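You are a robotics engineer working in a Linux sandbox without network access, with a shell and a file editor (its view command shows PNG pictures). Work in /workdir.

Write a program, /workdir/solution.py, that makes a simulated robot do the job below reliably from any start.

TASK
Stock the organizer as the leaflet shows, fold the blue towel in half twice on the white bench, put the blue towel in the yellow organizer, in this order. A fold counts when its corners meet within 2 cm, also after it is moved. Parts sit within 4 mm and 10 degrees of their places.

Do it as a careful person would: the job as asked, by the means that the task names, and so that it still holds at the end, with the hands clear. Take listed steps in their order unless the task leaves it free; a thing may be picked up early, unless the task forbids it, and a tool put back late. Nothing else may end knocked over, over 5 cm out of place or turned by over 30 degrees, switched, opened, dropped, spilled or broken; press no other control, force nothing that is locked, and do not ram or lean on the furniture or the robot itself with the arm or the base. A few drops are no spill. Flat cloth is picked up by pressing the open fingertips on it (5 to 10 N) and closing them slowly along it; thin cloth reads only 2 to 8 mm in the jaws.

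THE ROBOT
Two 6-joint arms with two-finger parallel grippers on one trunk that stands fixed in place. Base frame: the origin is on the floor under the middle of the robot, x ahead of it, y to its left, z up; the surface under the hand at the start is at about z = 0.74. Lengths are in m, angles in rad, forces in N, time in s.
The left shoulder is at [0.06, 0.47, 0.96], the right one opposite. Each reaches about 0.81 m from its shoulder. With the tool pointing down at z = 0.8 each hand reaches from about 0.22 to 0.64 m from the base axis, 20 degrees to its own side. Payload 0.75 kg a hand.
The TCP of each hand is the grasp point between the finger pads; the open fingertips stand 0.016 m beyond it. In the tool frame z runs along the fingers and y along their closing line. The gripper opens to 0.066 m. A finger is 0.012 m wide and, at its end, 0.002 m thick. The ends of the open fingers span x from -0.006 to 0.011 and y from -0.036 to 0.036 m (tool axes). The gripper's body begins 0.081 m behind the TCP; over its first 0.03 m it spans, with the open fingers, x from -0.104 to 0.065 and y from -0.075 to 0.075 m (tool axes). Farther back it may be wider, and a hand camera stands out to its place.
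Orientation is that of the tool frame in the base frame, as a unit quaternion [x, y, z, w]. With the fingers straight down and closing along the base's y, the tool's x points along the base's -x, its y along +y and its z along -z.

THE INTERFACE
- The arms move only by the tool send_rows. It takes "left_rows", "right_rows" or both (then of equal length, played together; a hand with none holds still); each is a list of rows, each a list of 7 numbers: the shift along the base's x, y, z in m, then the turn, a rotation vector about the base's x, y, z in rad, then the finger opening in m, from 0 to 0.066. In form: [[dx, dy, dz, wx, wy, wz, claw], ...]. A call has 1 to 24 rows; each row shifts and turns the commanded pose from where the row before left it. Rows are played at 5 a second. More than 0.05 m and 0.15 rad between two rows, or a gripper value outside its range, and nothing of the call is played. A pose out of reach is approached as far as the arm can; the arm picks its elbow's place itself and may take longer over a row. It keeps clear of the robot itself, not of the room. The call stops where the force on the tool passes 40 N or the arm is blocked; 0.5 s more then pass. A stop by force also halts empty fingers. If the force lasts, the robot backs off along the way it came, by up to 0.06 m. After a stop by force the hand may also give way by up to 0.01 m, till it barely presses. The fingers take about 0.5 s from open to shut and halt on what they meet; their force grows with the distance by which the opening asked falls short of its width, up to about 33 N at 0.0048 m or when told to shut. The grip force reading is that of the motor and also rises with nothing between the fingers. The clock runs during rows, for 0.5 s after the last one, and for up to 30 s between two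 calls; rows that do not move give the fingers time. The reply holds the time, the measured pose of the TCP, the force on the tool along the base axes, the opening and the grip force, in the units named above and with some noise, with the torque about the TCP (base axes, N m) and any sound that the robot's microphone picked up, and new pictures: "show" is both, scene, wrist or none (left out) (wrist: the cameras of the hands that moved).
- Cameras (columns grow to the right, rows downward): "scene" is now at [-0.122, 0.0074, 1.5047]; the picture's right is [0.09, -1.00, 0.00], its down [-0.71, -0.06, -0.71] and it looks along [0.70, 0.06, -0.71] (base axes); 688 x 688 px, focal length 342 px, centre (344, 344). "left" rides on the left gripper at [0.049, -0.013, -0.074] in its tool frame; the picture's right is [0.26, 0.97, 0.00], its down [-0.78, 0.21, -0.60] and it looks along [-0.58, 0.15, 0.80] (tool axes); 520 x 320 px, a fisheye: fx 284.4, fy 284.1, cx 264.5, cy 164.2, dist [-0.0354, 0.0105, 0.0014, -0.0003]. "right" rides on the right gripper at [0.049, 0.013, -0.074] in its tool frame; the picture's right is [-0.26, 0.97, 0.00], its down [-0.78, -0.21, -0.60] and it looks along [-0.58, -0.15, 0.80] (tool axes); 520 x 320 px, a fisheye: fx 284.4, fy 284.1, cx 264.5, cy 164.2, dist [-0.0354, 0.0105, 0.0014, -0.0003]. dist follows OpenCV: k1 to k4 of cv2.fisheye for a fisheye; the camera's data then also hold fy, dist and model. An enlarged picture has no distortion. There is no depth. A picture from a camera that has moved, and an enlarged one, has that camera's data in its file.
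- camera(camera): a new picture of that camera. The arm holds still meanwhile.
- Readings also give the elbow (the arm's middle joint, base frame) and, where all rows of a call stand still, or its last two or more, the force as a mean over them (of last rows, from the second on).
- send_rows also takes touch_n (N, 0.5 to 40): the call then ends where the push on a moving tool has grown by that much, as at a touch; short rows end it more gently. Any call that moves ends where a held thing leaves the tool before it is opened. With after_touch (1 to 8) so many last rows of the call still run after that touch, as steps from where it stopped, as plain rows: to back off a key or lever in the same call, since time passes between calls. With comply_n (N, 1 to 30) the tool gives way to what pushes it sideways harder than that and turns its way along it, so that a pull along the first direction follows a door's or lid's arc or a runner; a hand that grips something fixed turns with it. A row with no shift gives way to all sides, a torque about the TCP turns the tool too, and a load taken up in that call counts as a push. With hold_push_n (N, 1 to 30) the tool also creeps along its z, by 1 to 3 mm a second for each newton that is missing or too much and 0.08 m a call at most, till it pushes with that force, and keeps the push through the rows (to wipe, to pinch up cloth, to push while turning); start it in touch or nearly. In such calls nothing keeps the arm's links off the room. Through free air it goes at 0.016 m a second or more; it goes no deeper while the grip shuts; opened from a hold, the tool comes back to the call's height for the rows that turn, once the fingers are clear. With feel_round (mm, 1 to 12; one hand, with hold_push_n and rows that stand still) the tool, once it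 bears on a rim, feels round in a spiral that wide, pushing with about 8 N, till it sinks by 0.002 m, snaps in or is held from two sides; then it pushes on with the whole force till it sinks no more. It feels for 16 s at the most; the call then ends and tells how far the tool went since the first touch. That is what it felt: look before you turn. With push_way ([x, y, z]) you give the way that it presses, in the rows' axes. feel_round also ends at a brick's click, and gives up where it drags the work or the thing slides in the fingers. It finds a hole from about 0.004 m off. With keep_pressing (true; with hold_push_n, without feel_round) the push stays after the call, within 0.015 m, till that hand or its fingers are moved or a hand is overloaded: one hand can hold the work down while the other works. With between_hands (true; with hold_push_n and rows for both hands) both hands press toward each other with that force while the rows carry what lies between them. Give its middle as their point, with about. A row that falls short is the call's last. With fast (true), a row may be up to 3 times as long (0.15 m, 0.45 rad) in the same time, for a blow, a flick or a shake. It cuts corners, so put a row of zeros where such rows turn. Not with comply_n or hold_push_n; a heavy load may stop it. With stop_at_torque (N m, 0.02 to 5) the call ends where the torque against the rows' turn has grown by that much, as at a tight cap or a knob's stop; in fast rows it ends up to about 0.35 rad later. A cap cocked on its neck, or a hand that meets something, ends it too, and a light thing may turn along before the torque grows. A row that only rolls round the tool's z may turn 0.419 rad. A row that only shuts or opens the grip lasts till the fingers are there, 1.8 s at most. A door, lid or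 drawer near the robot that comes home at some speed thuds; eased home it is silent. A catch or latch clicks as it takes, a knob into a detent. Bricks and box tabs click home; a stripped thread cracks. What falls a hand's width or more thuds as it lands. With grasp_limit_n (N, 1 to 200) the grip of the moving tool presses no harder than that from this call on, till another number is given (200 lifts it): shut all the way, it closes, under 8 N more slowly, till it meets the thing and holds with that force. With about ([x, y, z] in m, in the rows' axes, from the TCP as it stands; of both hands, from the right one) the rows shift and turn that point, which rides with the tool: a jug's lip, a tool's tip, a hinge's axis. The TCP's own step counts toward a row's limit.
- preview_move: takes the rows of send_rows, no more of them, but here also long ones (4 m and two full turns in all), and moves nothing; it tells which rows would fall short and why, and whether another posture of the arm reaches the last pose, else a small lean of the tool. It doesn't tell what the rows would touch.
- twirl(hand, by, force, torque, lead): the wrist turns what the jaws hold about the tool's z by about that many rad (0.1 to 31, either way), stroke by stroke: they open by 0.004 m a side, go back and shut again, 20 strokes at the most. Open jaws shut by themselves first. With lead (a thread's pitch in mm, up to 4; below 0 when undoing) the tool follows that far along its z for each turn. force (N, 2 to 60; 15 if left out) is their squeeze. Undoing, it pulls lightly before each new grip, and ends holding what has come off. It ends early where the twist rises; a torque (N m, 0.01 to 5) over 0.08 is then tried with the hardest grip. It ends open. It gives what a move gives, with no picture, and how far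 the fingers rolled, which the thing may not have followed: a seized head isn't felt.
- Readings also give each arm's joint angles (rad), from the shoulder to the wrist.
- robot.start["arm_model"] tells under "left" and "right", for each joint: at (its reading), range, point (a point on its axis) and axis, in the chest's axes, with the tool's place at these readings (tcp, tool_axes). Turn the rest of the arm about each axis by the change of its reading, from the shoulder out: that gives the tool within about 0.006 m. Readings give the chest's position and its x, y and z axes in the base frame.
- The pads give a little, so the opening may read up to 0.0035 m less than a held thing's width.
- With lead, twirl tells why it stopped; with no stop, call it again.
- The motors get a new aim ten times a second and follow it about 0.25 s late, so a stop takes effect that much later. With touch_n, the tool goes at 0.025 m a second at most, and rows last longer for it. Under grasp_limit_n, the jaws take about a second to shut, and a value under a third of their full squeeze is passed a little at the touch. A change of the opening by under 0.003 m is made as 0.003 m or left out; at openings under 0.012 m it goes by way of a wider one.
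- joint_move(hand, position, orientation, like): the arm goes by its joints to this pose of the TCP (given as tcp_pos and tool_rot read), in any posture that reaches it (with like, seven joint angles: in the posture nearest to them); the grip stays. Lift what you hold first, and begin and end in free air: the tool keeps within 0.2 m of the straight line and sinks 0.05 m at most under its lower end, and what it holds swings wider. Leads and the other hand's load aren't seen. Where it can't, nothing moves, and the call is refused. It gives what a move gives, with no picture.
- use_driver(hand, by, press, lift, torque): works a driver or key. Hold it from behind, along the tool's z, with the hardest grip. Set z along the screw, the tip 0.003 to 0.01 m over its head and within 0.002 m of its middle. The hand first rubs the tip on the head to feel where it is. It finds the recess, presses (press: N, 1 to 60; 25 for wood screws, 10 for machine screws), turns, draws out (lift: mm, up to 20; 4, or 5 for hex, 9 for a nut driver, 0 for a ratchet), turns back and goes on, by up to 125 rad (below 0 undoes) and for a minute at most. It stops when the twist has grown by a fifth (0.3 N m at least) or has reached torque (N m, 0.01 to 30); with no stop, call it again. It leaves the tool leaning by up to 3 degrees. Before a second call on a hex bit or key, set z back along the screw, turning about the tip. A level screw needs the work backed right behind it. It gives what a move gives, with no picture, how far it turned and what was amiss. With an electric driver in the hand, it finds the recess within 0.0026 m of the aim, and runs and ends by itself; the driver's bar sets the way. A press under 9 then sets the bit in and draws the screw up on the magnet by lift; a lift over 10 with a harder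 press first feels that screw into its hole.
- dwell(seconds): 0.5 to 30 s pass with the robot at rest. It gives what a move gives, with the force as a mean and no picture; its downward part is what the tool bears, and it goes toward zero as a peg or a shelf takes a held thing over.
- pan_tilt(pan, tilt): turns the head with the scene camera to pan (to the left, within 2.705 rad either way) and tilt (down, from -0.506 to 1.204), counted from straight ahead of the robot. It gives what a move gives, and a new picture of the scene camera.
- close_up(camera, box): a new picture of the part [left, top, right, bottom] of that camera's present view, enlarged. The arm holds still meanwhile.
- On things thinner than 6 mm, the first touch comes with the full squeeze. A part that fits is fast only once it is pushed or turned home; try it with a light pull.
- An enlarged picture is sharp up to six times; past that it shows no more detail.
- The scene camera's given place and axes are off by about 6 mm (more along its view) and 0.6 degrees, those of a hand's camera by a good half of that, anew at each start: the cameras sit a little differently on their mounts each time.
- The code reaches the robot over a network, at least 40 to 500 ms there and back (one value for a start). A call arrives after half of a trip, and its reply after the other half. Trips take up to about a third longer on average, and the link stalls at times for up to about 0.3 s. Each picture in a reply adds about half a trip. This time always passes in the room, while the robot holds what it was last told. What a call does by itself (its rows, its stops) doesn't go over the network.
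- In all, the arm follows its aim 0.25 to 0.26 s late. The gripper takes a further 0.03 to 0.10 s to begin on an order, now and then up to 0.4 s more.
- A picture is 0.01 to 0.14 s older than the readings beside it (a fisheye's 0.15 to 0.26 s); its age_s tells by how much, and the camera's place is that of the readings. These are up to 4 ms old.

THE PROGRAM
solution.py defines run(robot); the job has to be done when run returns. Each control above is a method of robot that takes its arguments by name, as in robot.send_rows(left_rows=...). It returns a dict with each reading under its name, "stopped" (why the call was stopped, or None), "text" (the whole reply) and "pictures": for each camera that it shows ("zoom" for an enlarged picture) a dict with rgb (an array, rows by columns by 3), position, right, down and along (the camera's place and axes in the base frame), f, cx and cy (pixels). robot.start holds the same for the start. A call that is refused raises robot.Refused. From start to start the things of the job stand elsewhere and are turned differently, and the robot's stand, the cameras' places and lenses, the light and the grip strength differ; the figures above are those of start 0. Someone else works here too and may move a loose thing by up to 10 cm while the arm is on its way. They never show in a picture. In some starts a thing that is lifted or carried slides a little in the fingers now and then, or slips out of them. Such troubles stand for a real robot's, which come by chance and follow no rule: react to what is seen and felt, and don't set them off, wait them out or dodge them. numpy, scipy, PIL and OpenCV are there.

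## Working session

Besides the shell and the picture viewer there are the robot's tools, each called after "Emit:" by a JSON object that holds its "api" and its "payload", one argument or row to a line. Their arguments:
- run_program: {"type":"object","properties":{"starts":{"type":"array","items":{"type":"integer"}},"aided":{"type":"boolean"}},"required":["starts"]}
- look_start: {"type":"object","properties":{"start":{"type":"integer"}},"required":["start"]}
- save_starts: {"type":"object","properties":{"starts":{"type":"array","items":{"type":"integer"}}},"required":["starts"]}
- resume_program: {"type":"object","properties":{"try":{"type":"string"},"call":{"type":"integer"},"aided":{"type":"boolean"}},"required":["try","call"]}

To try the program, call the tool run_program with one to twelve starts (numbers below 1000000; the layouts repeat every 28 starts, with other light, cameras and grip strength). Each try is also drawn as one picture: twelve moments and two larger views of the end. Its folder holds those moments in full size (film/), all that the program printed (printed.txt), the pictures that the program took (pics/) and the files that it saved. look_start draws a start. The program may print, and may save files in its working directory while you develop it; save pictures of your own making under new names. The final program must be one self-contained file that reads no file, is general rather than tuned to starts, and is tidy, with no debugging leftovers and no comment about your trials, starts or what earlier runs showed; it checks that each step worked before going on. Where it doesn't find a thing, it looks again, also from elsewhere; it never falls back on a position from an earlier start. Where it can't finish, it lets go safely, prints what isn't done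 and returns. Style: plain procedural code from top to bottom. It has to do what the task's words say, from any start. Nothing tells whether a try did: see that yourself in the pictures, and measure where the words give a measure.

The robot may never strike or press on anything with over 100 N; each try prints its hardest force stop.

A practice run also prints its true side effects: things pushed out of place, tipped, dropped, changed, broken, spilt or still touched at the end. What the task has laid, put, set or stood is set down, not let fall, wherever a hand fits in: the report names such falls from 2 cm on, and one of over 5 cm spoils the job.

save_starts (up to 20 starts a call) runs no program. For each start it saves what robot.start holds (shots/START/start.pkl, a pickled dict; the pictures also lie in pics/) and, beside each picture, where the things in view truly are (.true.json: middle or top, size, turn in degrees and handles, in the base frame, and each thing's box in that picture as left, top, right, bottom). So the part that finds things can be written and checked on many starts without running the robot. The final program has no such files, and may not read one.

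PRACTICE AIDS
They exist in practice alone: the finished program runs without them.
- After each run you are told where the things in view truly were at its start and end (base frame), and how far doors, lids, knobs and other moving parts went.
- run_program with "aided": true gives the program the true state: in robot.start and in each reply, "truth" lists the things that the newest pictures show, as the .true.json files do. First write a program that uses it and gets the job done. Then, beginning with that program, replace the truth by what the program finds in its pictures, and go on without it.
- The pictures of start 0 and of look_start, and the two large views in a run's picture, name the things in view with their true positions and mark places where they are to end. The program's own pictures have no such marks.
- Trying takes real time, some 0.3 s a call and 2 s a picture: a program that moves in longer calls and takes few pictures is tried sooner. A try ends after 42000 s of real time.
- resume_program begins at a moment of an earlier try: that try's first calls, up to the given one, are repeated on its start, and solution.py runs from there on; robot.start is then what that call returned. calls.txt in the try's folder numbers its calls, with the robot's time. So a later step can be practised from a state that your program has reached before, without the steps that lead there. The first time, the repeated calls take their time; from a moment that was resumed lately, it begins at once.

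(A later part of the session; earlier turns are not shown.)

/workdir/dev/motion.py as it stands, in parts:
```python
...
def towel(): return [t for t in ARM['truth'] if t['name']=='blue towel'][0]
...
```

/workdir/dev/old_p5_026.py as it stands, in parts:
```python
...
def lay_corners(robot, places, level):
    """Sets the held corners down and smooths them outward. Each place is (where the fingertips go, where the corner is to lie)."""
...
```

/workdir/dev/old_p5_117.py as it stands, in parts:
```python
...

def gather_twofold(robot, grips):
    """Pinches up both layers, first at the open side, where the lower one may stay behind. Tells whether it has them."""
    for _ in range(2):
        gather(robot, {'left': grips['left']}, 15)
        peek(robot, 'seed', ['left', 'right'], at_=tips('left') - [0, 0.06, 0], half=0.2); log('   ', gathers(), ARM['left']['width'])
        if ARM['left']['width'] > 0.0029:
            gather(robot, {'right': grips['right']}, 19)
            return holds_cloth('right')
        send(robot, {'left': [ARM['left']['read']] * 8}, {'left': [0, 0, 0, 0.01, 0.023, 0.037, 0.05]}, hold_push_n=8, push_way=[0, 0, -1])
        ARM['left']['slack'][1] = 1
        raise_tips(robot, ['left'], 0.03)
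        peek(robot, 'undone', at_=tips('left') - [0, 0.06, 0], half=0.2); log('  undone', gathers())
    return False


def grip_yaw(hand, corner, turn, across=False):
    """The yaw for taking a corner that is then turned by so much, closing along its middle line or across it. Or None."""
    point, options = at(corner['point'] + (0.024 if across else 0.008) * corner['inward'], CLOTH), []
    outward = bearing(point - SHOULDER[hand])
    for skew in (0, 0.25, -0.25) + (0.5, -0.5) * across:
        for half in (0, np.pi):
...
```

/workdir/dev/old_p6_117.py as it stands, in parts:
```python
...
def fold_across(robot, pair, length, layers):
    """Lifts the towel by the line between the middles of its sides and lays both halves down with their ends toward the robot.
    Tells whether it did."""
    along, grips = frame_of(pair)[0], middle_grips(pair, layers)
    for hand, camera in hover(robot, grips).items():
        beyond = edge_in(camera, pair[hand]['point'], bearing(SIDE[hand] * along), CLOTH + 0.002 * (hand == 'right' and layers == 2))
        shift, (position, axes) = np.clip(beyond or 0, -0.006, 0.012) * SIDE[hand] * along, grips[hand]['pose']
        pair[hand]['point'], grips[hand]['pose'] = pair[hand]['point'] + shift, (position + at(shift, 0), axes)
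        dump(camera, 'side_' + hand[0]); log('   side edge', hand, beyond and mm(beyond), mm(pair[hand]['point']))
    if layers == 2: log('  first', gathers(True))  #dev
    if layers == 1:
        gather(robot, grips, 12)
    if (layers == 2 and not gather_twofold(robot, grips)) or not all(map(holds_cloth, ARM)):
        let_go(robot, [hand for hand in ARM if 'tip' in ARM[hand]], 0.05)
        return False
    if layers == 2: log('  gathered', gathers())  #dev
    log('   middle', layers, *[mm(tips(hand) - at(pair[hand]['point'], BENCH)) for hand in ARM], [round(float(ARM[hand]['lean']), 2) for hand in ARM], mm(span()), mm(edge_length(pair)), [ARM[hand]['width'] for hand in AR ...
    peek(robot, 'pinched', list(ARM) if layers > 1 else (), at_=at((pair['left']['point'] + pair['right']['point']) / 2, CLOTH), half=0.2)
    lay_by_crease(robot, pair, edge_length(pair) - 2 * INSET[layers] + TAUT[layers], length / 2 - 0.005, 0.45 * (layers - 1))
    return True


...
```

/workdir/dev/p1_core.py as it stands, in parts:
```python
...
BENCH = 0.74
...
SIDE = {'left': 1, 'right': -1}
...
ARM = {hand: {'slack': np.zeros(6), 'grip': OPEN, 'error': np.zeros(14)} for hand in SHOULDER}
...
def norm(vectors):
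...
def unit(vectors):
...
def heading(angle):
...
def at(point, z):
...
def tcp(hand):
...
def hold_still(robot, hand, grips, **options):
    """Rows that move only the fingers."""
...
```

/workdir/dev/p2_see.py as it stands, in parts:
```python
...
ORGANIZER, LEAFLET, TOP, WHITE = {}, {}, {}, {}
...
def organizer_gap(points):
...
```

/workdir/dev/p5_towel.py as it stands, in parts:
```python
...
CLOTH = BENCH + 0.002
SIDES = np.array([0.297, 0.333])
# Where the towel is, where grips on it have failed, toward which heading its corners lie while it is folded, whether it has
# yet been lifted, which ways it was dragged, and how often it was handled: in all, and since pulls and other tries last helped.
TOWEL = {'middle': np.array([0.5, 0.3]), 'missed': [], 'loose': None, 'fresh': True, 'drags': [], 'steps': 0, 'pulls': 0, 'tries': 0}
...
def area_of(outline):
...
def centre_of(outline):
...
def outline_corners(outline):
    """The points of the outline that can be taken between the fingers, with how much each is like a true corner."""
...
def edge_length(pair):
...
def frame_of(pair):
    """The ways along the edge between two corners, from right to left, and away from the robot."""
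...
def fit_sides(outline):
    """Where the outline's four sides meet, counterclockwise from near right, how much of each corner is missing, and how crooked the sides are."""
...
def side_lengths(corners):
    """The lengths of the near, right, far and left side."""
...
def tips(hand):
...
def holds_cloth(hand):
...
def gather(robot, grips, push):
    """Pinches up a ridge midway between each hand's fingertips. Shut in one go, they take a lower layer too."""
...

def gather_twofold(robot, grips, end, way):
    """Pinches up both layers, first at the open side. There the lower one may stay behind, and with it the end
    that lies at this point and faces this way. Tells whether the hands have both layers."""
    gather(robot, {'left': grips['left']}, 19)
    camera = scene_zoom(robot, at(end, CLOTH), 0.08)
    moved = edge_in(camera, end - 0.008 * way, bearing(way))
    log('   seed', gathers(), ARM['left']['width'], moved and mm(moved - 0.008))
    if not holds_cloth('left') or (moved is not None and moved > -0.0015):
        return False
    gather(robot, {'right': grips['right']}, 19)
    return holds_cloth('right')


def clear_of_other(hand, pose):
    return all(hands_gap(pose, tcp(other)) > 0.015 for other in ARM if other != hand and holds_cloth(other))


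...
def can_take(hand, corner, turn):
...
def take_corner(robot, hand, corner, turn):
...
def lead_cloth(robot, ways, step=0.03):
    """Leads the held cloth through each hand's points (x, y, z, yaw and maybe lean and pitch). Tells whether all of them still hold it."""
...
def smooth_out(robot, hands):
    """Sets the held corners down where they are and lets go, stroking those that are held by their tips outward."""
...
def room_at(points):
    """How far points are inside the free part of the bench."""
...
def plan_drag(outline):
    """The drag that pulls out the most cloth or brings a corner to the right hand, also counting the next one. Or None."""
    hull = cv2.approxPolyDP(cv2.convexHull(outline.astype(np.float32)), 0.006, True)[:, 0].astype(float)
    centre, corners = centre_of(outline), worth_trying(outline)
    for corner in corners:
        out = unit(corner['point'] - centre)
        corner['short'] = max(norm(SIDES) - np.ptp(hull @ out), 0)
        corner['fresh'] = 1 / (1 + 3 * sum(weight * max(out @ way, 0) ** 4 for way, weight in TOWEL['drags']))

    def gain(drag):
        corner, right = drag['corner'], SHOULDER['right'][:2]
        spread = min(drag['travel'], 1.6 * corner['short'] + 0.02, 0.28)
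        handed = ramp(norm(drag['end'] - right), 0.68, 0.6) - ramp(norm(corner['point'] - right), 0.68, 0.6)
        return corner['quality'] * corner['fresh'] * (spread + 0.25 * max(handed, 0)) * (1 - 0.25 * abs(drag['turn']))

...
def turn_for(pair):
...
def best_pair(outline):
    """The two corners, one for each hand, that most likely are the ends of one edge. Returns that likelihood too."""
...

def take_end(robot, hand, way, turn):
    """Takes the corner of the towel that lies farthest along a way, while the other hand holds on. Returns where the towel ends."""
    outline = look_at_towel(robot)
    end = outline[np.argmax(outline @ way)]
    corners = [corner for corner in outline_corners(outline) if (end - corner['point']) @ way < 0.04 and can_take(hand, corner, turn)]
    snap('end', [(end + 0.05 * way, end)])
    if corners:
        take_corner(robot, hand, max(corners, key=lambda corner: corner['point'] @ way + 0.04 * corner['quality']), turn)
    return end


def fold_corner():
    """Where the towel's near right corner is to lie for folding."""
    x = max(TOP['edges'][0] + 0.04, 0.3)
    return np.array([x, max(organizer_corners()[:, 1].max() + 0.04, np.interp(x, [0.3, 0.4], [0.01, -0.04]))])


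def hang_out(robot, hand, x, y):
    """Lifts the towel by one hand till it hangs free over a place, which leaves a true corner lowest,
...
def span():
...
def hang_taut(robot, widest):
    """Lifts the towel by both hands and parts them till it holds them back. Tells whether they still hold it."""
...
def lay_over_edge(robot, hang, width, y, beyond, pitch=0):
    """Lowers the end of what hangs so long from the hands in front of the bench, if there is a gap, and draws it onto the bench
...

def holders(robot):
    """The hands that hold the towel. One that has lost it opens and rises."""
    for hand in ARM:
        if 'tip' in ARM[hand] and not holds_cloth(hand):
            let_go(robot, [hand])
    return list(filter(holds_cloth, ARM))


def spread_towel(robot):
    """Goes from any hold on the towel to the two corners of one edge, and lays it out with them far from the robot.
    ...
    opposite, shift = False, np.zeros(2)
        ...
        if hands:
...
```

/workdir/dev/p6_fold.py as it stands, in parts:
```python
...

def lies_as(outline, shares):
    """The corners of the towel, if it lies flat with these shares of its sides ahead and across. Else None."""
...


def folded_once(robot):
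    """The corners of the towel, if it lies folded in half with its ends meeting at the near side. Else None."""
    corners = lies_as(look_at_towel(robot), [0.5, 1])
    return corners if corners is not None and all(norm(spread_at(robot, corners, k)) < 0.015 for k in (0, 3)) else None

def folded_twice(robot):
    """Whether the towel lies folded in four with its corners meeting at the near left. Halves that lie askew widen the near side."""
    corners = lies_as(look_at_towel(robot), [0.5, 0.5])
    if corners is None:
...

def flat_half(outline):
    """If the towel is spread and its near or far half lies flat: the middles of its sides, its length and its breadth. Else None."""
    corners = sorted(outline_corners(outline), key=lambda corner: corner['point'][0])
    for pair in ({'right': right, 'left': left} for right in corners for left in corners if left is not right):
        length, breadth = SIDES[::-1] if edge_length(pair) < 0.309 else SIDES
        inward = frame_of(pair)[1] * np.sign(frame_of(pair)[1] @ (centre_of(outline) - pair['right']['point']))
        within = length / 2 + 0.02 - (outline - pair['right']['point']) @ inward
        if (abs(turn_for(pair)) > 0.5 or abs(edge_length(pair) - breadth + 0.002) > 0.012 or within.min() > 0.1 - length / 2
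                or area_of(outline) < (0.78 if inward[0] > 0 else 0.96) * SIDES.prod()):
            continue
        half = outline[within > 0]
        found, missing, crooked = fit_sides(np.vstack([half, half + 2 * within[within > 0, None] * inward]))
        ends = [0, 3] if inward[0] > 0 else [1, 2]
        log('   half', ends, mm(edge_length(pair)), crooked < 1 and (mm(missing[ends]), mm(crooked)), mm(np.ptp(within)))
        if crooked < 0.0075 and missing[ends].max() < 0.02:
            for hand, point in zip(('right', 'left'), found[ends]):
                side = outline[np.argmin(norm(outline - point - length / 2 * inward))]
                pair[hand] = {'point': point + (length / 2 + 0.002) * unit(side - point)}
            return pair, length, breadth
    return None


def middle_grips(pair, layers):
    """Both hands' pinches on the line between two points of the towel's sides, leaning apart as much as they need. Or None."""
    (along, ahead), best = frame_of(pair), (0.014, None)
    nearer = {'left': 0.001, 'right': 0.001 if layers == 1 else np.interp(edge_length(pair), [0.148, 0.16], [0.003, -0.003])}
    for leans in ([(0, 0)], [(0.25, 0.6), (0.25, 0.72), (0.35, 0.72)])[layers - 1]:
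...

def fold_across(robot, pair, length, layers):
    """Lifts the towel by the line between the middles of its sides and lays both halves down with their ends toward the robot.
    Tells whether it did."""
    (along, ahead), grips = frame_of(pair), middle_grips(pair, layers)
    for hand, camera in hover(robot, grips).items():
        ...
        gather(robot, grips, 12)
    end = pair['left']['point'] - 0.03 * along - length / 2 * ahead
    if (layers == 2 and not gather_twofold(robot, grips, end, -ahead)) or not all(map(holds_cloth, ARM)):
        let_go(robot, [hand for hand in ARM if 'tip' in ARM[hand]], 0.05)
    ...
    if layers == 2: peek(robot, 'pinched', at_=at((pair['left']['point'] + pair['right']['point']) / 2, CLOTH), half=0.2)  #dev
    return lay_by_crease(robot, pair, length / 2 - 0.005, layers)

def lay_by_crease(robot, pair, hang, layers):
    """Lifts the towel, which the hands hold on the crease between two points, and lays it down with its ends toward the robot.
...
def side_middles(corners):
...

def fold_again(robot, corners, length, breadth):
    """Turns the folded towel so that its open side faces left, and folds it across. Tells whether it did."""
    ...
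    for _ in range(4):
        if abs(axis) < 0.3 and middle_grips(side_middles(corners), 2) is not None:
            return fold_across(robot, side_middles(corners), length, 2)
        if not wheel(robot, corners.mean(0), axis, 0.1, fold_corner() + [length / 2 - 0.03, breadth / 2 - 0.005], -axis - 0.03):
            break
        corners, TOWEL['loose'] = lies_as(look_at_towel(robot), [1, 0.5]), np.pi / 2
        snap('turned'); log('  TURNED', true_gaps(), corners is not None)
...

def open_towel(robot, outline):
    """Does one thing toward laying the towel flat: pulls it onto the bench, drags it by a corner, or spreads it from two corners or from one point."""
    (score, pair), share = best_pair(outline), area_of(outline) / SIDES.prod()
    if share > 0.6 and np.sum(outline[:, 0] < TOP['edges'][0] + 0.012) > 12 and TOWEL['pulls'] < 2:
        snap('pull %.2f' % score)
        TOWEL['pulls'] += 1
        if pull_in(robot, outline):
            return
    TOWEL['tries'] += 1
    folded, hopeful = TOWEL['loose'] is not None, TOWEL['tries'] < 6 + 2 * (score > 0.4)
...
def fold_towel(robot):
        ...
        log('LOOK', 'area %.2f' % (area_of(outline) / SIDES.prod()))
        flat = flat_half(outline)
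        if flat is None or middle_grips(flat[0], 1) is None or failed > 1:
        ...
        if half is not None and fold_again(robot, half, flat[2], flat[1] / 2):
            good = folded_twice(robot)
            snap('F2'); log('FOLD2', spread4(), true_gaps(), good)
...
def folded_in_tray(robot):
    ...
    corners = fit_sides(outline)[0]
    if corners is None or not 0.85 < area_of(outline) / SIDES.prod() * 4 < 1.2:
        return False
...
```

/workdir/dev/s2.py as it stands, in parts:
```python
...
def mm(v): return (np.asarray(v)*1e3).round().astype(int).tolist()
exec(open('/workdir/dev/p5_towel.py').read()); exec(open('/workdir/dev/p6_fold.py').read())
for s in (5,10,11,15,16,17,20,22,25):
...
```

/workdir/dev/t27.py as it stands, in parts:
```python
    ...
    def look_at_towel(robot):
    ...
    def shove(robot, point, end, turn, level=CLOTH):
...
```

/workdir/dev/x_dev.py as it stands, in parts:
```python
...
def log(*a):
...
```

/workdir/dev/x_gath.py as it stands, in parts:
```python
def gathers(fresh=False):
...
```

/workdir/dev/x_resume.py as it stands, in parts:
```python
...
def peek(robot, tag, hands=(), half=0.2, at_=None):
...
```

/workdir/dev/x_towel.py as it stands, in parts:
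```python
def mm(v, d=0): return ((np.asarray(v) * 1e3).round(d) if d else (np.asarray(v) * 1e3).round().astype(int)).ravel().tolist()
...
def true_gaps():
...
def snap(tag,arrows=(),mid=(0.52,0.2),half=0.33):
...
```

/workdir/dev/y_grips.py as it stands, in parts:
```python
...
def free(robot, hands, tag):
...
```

```bash
cd /workdir; python3 - <<'E'
def rep(s,a,b):
    assert s.count(a)==1,(s.count(a),a[:70]); return s.replace(a,b)
def cut(s,a,b,new):
    i=s.index(a); j=s.index(b,i) if b else len(s); return s[:i]+new+s[j:]
s=open('dev/p5_towel.py').read()
s=rep(s,"SIDES = np.array([0.297, 0.333])\n","SHORT, LONG = 0.297, 0.333\n")
s=rep(s,"norm(SIDES) -","np.hypot(SHORT, LONG) -")
s=cut(s,"def gather_twofold","def clear_of_other",'''def gather_twofold(robot, grips):
    """Pinches up both layers, first at the open side. If the fingers close too far there, the lower layer has slipped out,
    and they take the ridge anew. Tells whether the hands have both layers."""
    def lacking():
        return [hand for hand in ARM if not holds_cloth(hand) or (hand == 'left' and ARM[hand]['width'] < 0.0027)]

    for _ in range(5):
        for hand in lacking()[:1]:
            if holds_cloth(hand):
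                position, axes = grips[hand]['pose']
                grips[hand]['pose'] = at(tcp(hand)[0], position[2]), axes
            if 'tip' in ARM[hand]:
                hold_still(robot, hand, [0.012, 0.024 if holds_cloth(hand) else grips[hand]['opening']])
            gather(robot, {hand: grips[hand]}, 17 if hand == 'left' else 19)
            log('   seed', hand, gathers(), [ARM[hand]['width'] for hand in ARM])
            peek(robot, 'seed', ['left', 'right'], at_=tips('left') - [0, 0.06, 0], half=0.2)  #dev
    return not lacking()


''')
s=cut(s,"def take_end","def fold_corner",'''def take_end(robot, hand, way):
    """Takes the corner of the towel that lies farthest along a way, while the other hand holds on.
    Returns where the towel ends, or None if that is too near the other hand."""
    def turn(corner):
        return turn_for({hand: corner, other: held})

    other, outline = 'left' if hand == 'right' else 'right', look_at_towel(robot)
    end, held = outline[np.argmax(outline @ way)], {'point': tips(other)[:2]}
    snap('end', [(end + 0.05 * way, end)])
    if (end - held['point']) @ way < 0.125:
        return None
    corners = [corner for corner in outline_corners(outline) if (end - corner['point']) @ way < 0.04 and can_take(hand, corner, turn(corner))]
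    if corners:
        best = max(corners, key=lambda corner: corner['point'] @ way + 0.04 * corner['quality'])
        take_corner(robot, hand, best, turn(best))
    return end


''')
s=cut(s,"def spread_towel",None,'''def lies_crosswise(robot):
    """Whether the towel's edge toward the robot is a long one."""
    outline = look_at_towel(robot)
    across = outline[np.abs(outline[:, 0] - outline[:, 0].min() - 0.09) < 0.002, 1]
    snap('laid %.0f' % (1e3 * np.ptp(across) if len(across) else 0))
    return len(across) > 1 and np.ptp(across) > 0.32


def spread_towel(robot):
    """Goes from any hold on the towel to the two corners of a short edge, and lays it out with them far from the robot.
    Held by one point, its lowest corner is the opposite one. Laid out by these two or by a long edge, the corner
    that comes nearest on the right shares a short edge with that in the right hand."""
    opposite, shift = False, np.zeros(2)
    for _ in range(7):
        hands = holders(robot)
        if hands:
            TOWEL.update(loose=None, missed=[], drags=[], fresh=False)
        if len(hands) == 1:
            other, opposite = 'right' if hands == ['left'] else 'left', True
            place = fold_corner() + [0.06, 0.08 + 0.04 * SIDE[other]]
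            end = take_end(robot, other, heading(SIDE[other] * np.pi / 2)) if hang_out(robot, hands[0], *(place + shift)) else None
            if end is None:
                break
            shift = np.clip(shift + place - end, -0.08, 0.04) * (not holds_cloth(other))
        elif hands and hang_taut(robot, 0.38 if opposite else 0.312):
            width, opposite = span(), False
            diagonal = width > 0.328
            hang, beyond = (0.25, 0.29) if diagonal else (LONG - 0.01, LONG + 0.012)
            if lay_over_edge(robot, hang, width, fold_corner()[1] + 0.012 + width / 2, beyond):
                if not diagonal and not lies_crosswise(robot):
                    return lay_corners(robot, list(ARM))
                lay_corners(robot, ['left'])
                take_end(robot, 'left', heading(-2.75))
    hands = holders(robot)
    if hands:
        lead_cloth(robot, {hand: [[*(fold_corner() + [0.16, 0.2 + 0.14 * SIDE[hand]]), BENCH + 0.02, ARM[hand]['yaw']]] for hand in hands})
        smooth_out(robot, hands)


def pull_clear(robot, outline):
    """Draws a towel that hangs over the bench's near edge or lies against the organizer into the free. Tells whether it did."""
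    middle, aside = centre_of(outline), 0.05 * (organizer_gap(outline).min() < 0.025)
    ahead = min(room_at(outline[outline[:, 0] > middle[0]] + [0.07, aside]).min() + 0.06, 0.07)
    way = np.array([ahead * (ahead > 0.02 and np.sum(outline[:, 0] < TOP['edges'][0] + 0.012) > 12), aside])
    return way.any() and any(shove(robot, place, place + way, 0) for place in (middle + 0.08 * unit(way), middle))
''')
s=rep(s,"def holders(robot):",'''def lay_corners(robot, hands):
    """Lets go of the far corners of the towel."""
    for hand in hands:
        ARM[hand]['inner'] = abs(ARM[hand]['inner']) * np.sign(heading(ARM[hand]['yaw'] + np.pi / 2) @ [-1, -SIDE[hand]])
    smooth_out(robot, hands)


def holders(robot):''')
open('dev/p5_towel.py','w').write(s)

s=open('dev/p6_fold.py').read()
s=cut(s,"def lies_as","def folded_once",'''def lies_as(outline, length, breadth):
    """The corners of the towel, if it lies flat, so long ahead and so broad across. Else None."""
    corners, missing, crooked = fit_sides(outline)
    log('   fit', length, breadth, corners is not None and (mm(side_lengths(corners)), mm(missing), mm(crooked), mm(corners[0])))
    flat = crooked < 0.008 and missing.max() < 0.016
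    return corners if flat and np.abs(side_lengths(corners) - [breadth, length, breadth, length] - 0.003).max() < 0.0135 else None


''')
s=rep(s,"lies_as(look_at_towel(robot), [0.5, 1])","lies_as(look_at_towel(robot), LONG / 2, SHORT)")
s=rep(s,"lies_as(look_at_towel(robot), [0.5, 0.5])","lies_as(look_at_towel(robot), SHORT / 2, LONG / 2)")
s=rep(s,"lies_as(look_at_towel(robot), [1, 0.5])","lies_as(look_at_towel(robot), SHORT, LONG / 2)")
s=cut(s,"def flat_half","def middle_grips",'''def flat_half(outline):
    """The middles of the towel's long sides, if it is spread lengthwise and its near or far half lies flat. Else None."""
    corners = sorted(outline_corners(outline), key=lambda corner: corner['point'][0])
    for pair in ({'right': right, 'left': left} for right in corners for left in corners if left is not right):
        inward = frame_of(pair)[1] * np.sign(frame_of(pair)[1] @ (centre_of(outline) - pair['right']['point']))
        within = LONG / 2 + 0.02 - (outline - pair['right']['point']) @ inward
        if (abs(turn_for(pair)) > 0.5 or abs(edge_length(pair) - SHORT + 0.002) > 0.012 or within.min() > 0.1 - LONG / 2
                or area_of(outline) < (0.78 if inward[0] > 0 else 0.96) * SHORT * LONG):
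            continue
        half = outline[within > 0]
        found, missing, crooked = fit_sides(np.vstack([half, half + 2 * within[within > 0, None] * inward]))
        ends = [0, 3] if inward[0] > 0 else [1, 2]
        log('   half', ends, mm(edge_length(pair)), crooked < 1 and (mm(missing[ends]), mm(crooked)), mm(np.ptp(within)))
        if crooked < 0.0075 and missing[ends].max() < 0.02:
            for hand, point in zip(('right', 'left'), found[ends]):
                side = outline[np.argmin(norm(outline - point - LONG / 2 * inward))]
                pair[hand] = {'point': point + (LONG / 2 + 0.002) * unit(side - point)}
            return pair
    return None


''')
s=rep(s,"0.001 if layers == 1 else np.interp(edge_length(pair), [0.148, 0.16], [0.003, -0.003])}","0.001 if layers == 1 else -0.003}")
s=rep(s,"def fold_across(robot, pair, length, layers):","def fold_across(robot, pair, layers):")
s=rep(s,"(along, ahead), grips = frame_of(pair), middle_grips(pair, layers)","along, grips = frame_of(pair)[0], middle_grips(pair, layers)")
s=rep(s,"    end = pair['left']['point'] - 0.03 * along - length / 2 * ahead\n","")
s=rep(s,"gather_twofold(robot, grips, end, -ahead)","gather_twofold(robot, grips)")
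s=rep(s,"lay_by_crease(robot, pair, length / 2 - 0.005, layers)","lay_by_crease(robot, pair, (LONG if layers == 1 else SHORT) / 2 - 0.005, layers)")
s=rep(s,"def fold_again(robot, corners, length, breadth):","def fold_again(robot, corners):")
s=rep(s,"side_middles(corners), length, 2)","side_middles(corners), 2)")
s=rep(s,"[length / 2 - 0.03, breadth / 2 - 0.005]","[SHORT / 2 - 0.03, LONG / 4 - 0.005]")
s=cut(s,"def open_towel","    TOWEL['tries'] += 1",'''def open_towel(robot, outline):
    """Does one thing toward laying the towel flat: pulls it into the free, drags it by a corner, or spreads it from two corners or from one point."""
    (score, pair), share = best_pair(outline), area_of(outline) / (SHORT * LONG)
    if share > 0.6 and score < 0.5 and TOWEL['pulls'] < 2 and pull_clear(robot, outline):
        snap('pull %.2f' % score)
        TOWEL['pulls'] += 1
        return
''')
s=cut(s,"        flat = flat_half(outline)","            good = folded_twice",'''        pair = flat_half(outline)
        if pair is None or middle_grips(pair, 1) is None or failed > 1:
            failed = 0
            open_towel(robot, outline)
            continue
        snap('fold')
        if not fold_across(robot, pair, 1):
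            failed += 1
            continue
        corners = folded_once(robot)
        TOWEL['tries'] = TOWEL['tries'] + 2 if corners is None else 0
        snap('F1'); log('FOLD1', true_gaps(), corners is not None)
        if corners is not None and fold_again(robot, corners):
''')
s=s.replace("area_of(outline) / SIDES.prod() * 4","4 * area_of(outline) / (SHORT * LONG)").replace("SIDES.prod()","(SHORT * LONG)")
open('dev/p6_fold.py','w').write(s)
E
grep -n "SIDES" dev/p*.py dev/x_*.py dev/t27.py; cat dev/x_resume.py | head -30; sed -n 1,40p dev/p1_core.py
```

```text
dev/t27.py:12:    b, l = np.roll(SIDES, int(os.environ['S'])); x, y = fold_corner(); S = {'now': rect(x, y, x + l, y + b)}

def resumed(robot, dumpfile):
    note(robot.start); note(robot.dwell(seconds=0.5))
    A,S,V=pickle.load(open('/workdir/cache/cal%d.pkl'%start_no(),'rb')); SCENE.update(S)
    for h in ARM: ARM[h]['error']=A[h]['error']; ARM[h]['fingers']=A[h]['fingers']; ARM[h]['grip']=min(ARM[h]['width'],OPEN)
    SCENE['picture']=note(robot.camera(camera='scene'))['pictures']['scene']
    D=pickle.load(open('/workdir/runs/'+dumpfile,'rb')); TOP.update(D['top']); ORGANIZER.update(D['org']); LEAFLET.update(D['leaf'])
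    WHITE.update(scene=white_of(SCENE['bench']), left=white_of(V['left']), right=white_of(V['right']))
    OFFS.append((D['tc'][0]-np.array(D['truth']['own_corners'])[0])[:2]); TOWEL['middle']=D['tc'].mean(0)[:2]
    for n in NIPPLES: n.update(state='seated', middle=seat_of(n), axis=UP)
    TOP['towel'] = False; TOP['heights'] = widened(height_map(), 0.012)
def peek(robot, tag, hands=(), half=0.2, at_=None):
    p = np.mean([tcp(h)[0] for h in hands], 0) - [0, 0, 0.03] if at_ is None else at_
    dump(scene_zoom(robot, p, half), tag + '_s')
    for h in hands: dump(hand_view(robot, h), tag + '_' + h[0])
    log('  ', tag, mm(tc()) if 'blue towel' in TRUTH else '', [ARM[h]['width'] for h in hands], true_gaps())
def tell(robot, corner, tag, hands):
    def rel(p): return str(mm((p[:2] - corner[:2]) @ rot_z(corner[2])[:2, :2]) + mm(p[2] - BENCH)).replace(' ', '')
    dump(scene_zoom(robot, on_organizer((-0.06, -0.07), CLOTH + 0.02, corner), 0.17), tag + '_s')
    for h in hands: dump(hand_view(robot, h), tag + '_' + h[0])
    log('      ' + tag, *[rel(tips(h)) for h in ARM if 'tip' in ARM[h]], '|', *[rel(p) for p in (tc() if 'blue towel' in TRUTH else [])])
def spread4():
    if 'blue towel' not in TRUTH: return ''
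    T = tc(); return 'MAX %d' % (1e3 * norm(T[:, None] - T).max())
def from_above(robot, outline, tag, hand='left'):
    middle = at(box_of(outline)[0], CLOTH); yaw = bearing(middle - SHOULDER[hand]); axes = tool(yaw, -0.3)
    mount = ARM[hand]['camera']; position = middle + [0, 0, 0.27] - 0.08 * at(heading(yaw), 0) - axes @ mount['pos']
    while not reaches(hand, position, axes) and position[0] > 0.2:
        position = position - 0.01 * at(heading(yaw), 0); axes = rot(-0.035 * at(heading(yaw + np.pi / 2), 0)) @ axes
    move(robot, hand, position, axes, 0.048, grip=OPEN); dump(hand_view(robot, hand), tag + '_above')
import cv2
import numpy as np
from scipy.optimize import least_squares
from scipy.spatial import cKDTree
from scipy.spatial.transform import Rotation

# ---------------------------------------------------------------- the robot and the bench

BENCH = 0.74
SHOULDER = {'left': np.array([0.06, 0.47, 0.96]), 'right': np.array([0.06, -0.47, 0.96])}
SIDE = {'left': 1, 'right': -1}
UPPER_ARM, BEND, FOREARM, HAND = np.hypot(0.0595, 0.3), np.arctan2(0.0595, 0.3), 0.3, 0.1998
REACH = 0.59                 # the farthest that the wrist is sent from the shoulder
TIP = 0.016                  # the fingertips beyond the TCP
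OPEN = 0.066
DOWN = np.diag([-1.0, 1.0, -1.0])
UP = np.array([0.0, 0.0, 1.0])

# What is known of each arm (readings, friction state, calibration) and of the scene camera.
ARM = {hand: {'slack': np.zeros(6), 'grip': OPEN, 'error': np.zeros(14)} for hand in SHOULDER}
SCENE = {'error': np.zeros(6)}


class GiveUp(Exception):
    """A step can't be finished."""


# ---------------------------------------------------------------- geometry

def rot(vector):
    return Rotation.from_rotvec(vector).as_matrix()


def rot_y(angle):
    return rot(np.multiply.outer(angle, [0, 1, 0]).reshape(-1, 3)).reshape(np.shape(angle) + (3, 3))


def rot_z(angle):
    return rot(np.multiply.outer(angle, [0, 0, 1]).reshape(-1, 3)).reshape(np.shape(angle) + (3, 3))
```

```bash
cd /workdir; ls dev | head -100; wc -c dev/p*_*.py dev/x_*.py; cat dev/b.sh; cat dev/t27.py
```

```text
an1.py
an2.py
an3.py
an4.py
an5.py
an6.py
an7.py
an8.py
b.sh
base.py
c1.py
c2.py
c3.py
c4.py
c5.py
cal0.py
cal1.py
chain.py
chain2.py
chain3.py
cloth.py
copt.py
crop.py
cz.py
e1.py
e10.py
e11.py
e12.py
e13.py
e14.py
e15.py
e16.py
e17.py
e18.py
e19.py
e2.py
e20.py
e21.py
e22.py
e23.py
e24.py
e25.py
e27.py
e28.py
e29.py
e3.py
e30.py
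e31.py
e32.py
e33.py
e34.py
e35.py
e36.py
e37.py
e38.py
e39.py
e4.py
e40.py
e41.py
e42.py
e43.py
e44.py
e45.py
e46.py
e47.py
e48.py
e49.py
e5.py
e50.py
e51.py
e52.py
e6.py
e60.py
e7.py
e8.py
e9.py
f1v.py
f2v.py
fac.py
g2.py
gr.py
jit.py
js.py
js2.py
kin0.py
kv.py
lib.py
mm.py
mock.py
mont.py
motion.py
mv.py
n_ver.py
old
old_p2_114.py
old_p3_114.py
old_p5_026.py
old_p5_054.py
old_p5_073.py
old_p5_080.py
 22188 dev/p1_core.py
 21821 dev/p2_see.py
 29873 dev/p3_stock.py
  6368 dev/p4_slide.py
 45284 dev/p5_towel.py
 15767 dev/p6_fold.py
  3875 dev/x_dev.py
   483 dev/x_gath.py
   493 dev/x_par.py
  4000 dev/x_resume.py
  2429 dev/x_towel.py
152581 total
#!/bin/bash
# b.sh expfile... : build solution.py from the parts + dev helpers + experiment
cd /workdir; cat dev/p[0-8]_*.py dev/x_*.py > solution.py; for f in "$@"; do cat dev/$f >> solution.py; done

def rect(x0, y0, x1, y1, turn=0):
    P = np.array([(x0, y0), (x1, y0), (x1, y1), (x0, y1)]); P = P.mean(0) + (P - P.mean(0)) @ rot_z(turn)[:2, :2].T
    return np.vstack([np.linspace(a, b, int(norm(a - b) / 0.002), endpoint=False) for a, b in zip(P, np.roll(P, -1, 0))])
def run(robot):
    global look_at_towel, corner_in, shove, wheel, edge_in
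    resumed(robot, '066_start0/top00.pkl'); D = pickle.load(open('/workdir/runs/066_start0/top00.pkl', 'rb'))
    for h in ARM: ARM[h]['camera'] = mounted(hand_view(robot, h), tcp(h))
    E = float(os.environ['E']); TOP['edges'] = TOP['edges'].copy(); TOP['edges'][0] = E; LEAFLET['pose'] = LEAFLET['pose'] + [max(E - 0.255, 0), 0, 0]
    for n in NIPPLES: n.update(state='seated', middle=seat_of(n), axis=UP)
    TOP['towel'] = False; TOP['heights'] = widened(height_map(), 0.012); global pair_gap; pair_gap = lambda: 0; PAR.update(open1=0.05,open2=0.058,push1=13,push2=20)
    b, l = np.roll(SIDES, int(os.environ['S'])); x, y = fold_corner(); S = {'now': rect(x, y, x + l, y + b)}
    def look_at_towel(robot):
        stand_aside(robot); TOWEL['camera'] = D['cam']; return S['now']
    _shove, _wheel = shove, wheel
    def shove(robot, point, end, turn, level=CLOTH):
        ok = _shove(robot, point, end, turn, level)
        if ok: S['now'] = end + (S['now'] - point) @ rot_z(turn)[:2, :2].T
        return ok
    def wheel(robot, middle, axis, half, place, turn):
        ok = _wheel(robot, middle, axis, half, place, turn); log('WHEEL', ok)
        if ok: S['now'] = place + (S['now'] - middle) @ rot_z(turn)[:2, :2].T
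        return ok
    def after(name, now):
        f = globals()[name]
        def g(*a, **k): log('==', name); r = f(*a, **k); S['now'] = now(); return r
        globals()[name] = g
    _fa = fold_across; global_ = globals()
    def fa(robot, pair, length, layers):
        log('== fold', layers); r = _fa(robot, pair, length, layers); m = TOWEL['middle']; w = edge_length(pair)
        S['now'] = rect(m[0] - length / 4, m[1] - w / 2, m[0] + length / 4, m[1] + w / 2); return r
    global_['fold_across'] = fa
    after('draw_into_tray', lambda: rect(0.48, -0.31, 0.65, -0.16))
    corner_in = lambda cam, corner, w=0: corner['point'] + 0.002
    edge_in = lambda *a: -0.003
    _sa = spread_at; global_['spread_at'] = lambda *a: np.minimum(_sa(*a), 0.002)
    keep = look_at_towel(robot)
    def poly(P): P = np.array(P); return np.vstack([np.linspace(a, b, int(norm(a - b) / 0.002), endpoint=False) for a, b in zip(P, np.roll(P, -1, 0))])
    _te = take_end
    def te(robot, hand, way, turn):
        p = tips('left' if hand == 'right' else 'right')[:2]; s = SIDE[hand]; S['diag'] = abs(way[0]) < 0.01
        S['now'] = poly([(p[0], p[1]), (p[0], p[1] + 0.42), (p[0] - 0.22, p[1] + 0.2)] if not S['diag'] else [p + (0, 0.21 * s), p + (-0.07 * s, 0.12 * s), p, p + (0.07 * s, 0.12 * s)])
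        r = _te(robot, hand, way, turn); log('== end', hand, r, mm(tips('left') if 'tip' in ARM['left'] else 0), mm(tips('right') if 'tip' in ARM['right'] else 0)); return r
    global_['take_end'] = te
    _ht = hang_taut
    def ht(robot, widest):
        r = _ht(robot, widest)
        if not S.get('diag'): lead_cloth(robot, {'left': [[*(tips('right') + [0, 0.28, 0]), ARM['left']['yaw']]]})
        return r
    global_['hang_taut'] = ht
    log('== pair'); open_towel(robot, keep); look_at_towel(robot)
    blob = poly([(0.45,0.2),(0.55,0.22),(0.6,0.33),(0.5,0.3),(0.42,0.36)]); S['now'] = blob; TOWEL['fresh'] = True; log('== drag'); open_towel(robot, blob); look_at_towel(robot); TOWEL['tries'] = 9; S['now'] = keep
    log('== hang'); open_towel(robot, keep); look_at_towel(robot); S['now'] = keep
    log('FOLDED', fold_towel(robot)); log('PUT', put_towel_in(robot)); log('STILL', folded_in_tray(robot)); log('UNDO'); open_towel(robot, S['now'])
_fo = follow
def follow(robot, paths, grip=None, **o):
    if len(paths) == 2:
        n = max(map(len, paths.values())); P = [p + p[-1:] * (n - len(p)) for p in (paths['left'], paths['right'])]; g = list(map(hands_gap, *P))
        if min(g) < 0.022: log('      PATHGAP', mm(min(g)), mm(paths['left'][-1][0]), mm(paths['right'][-1][0]))
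    return _fo(robot, paths, grip, **o)
```

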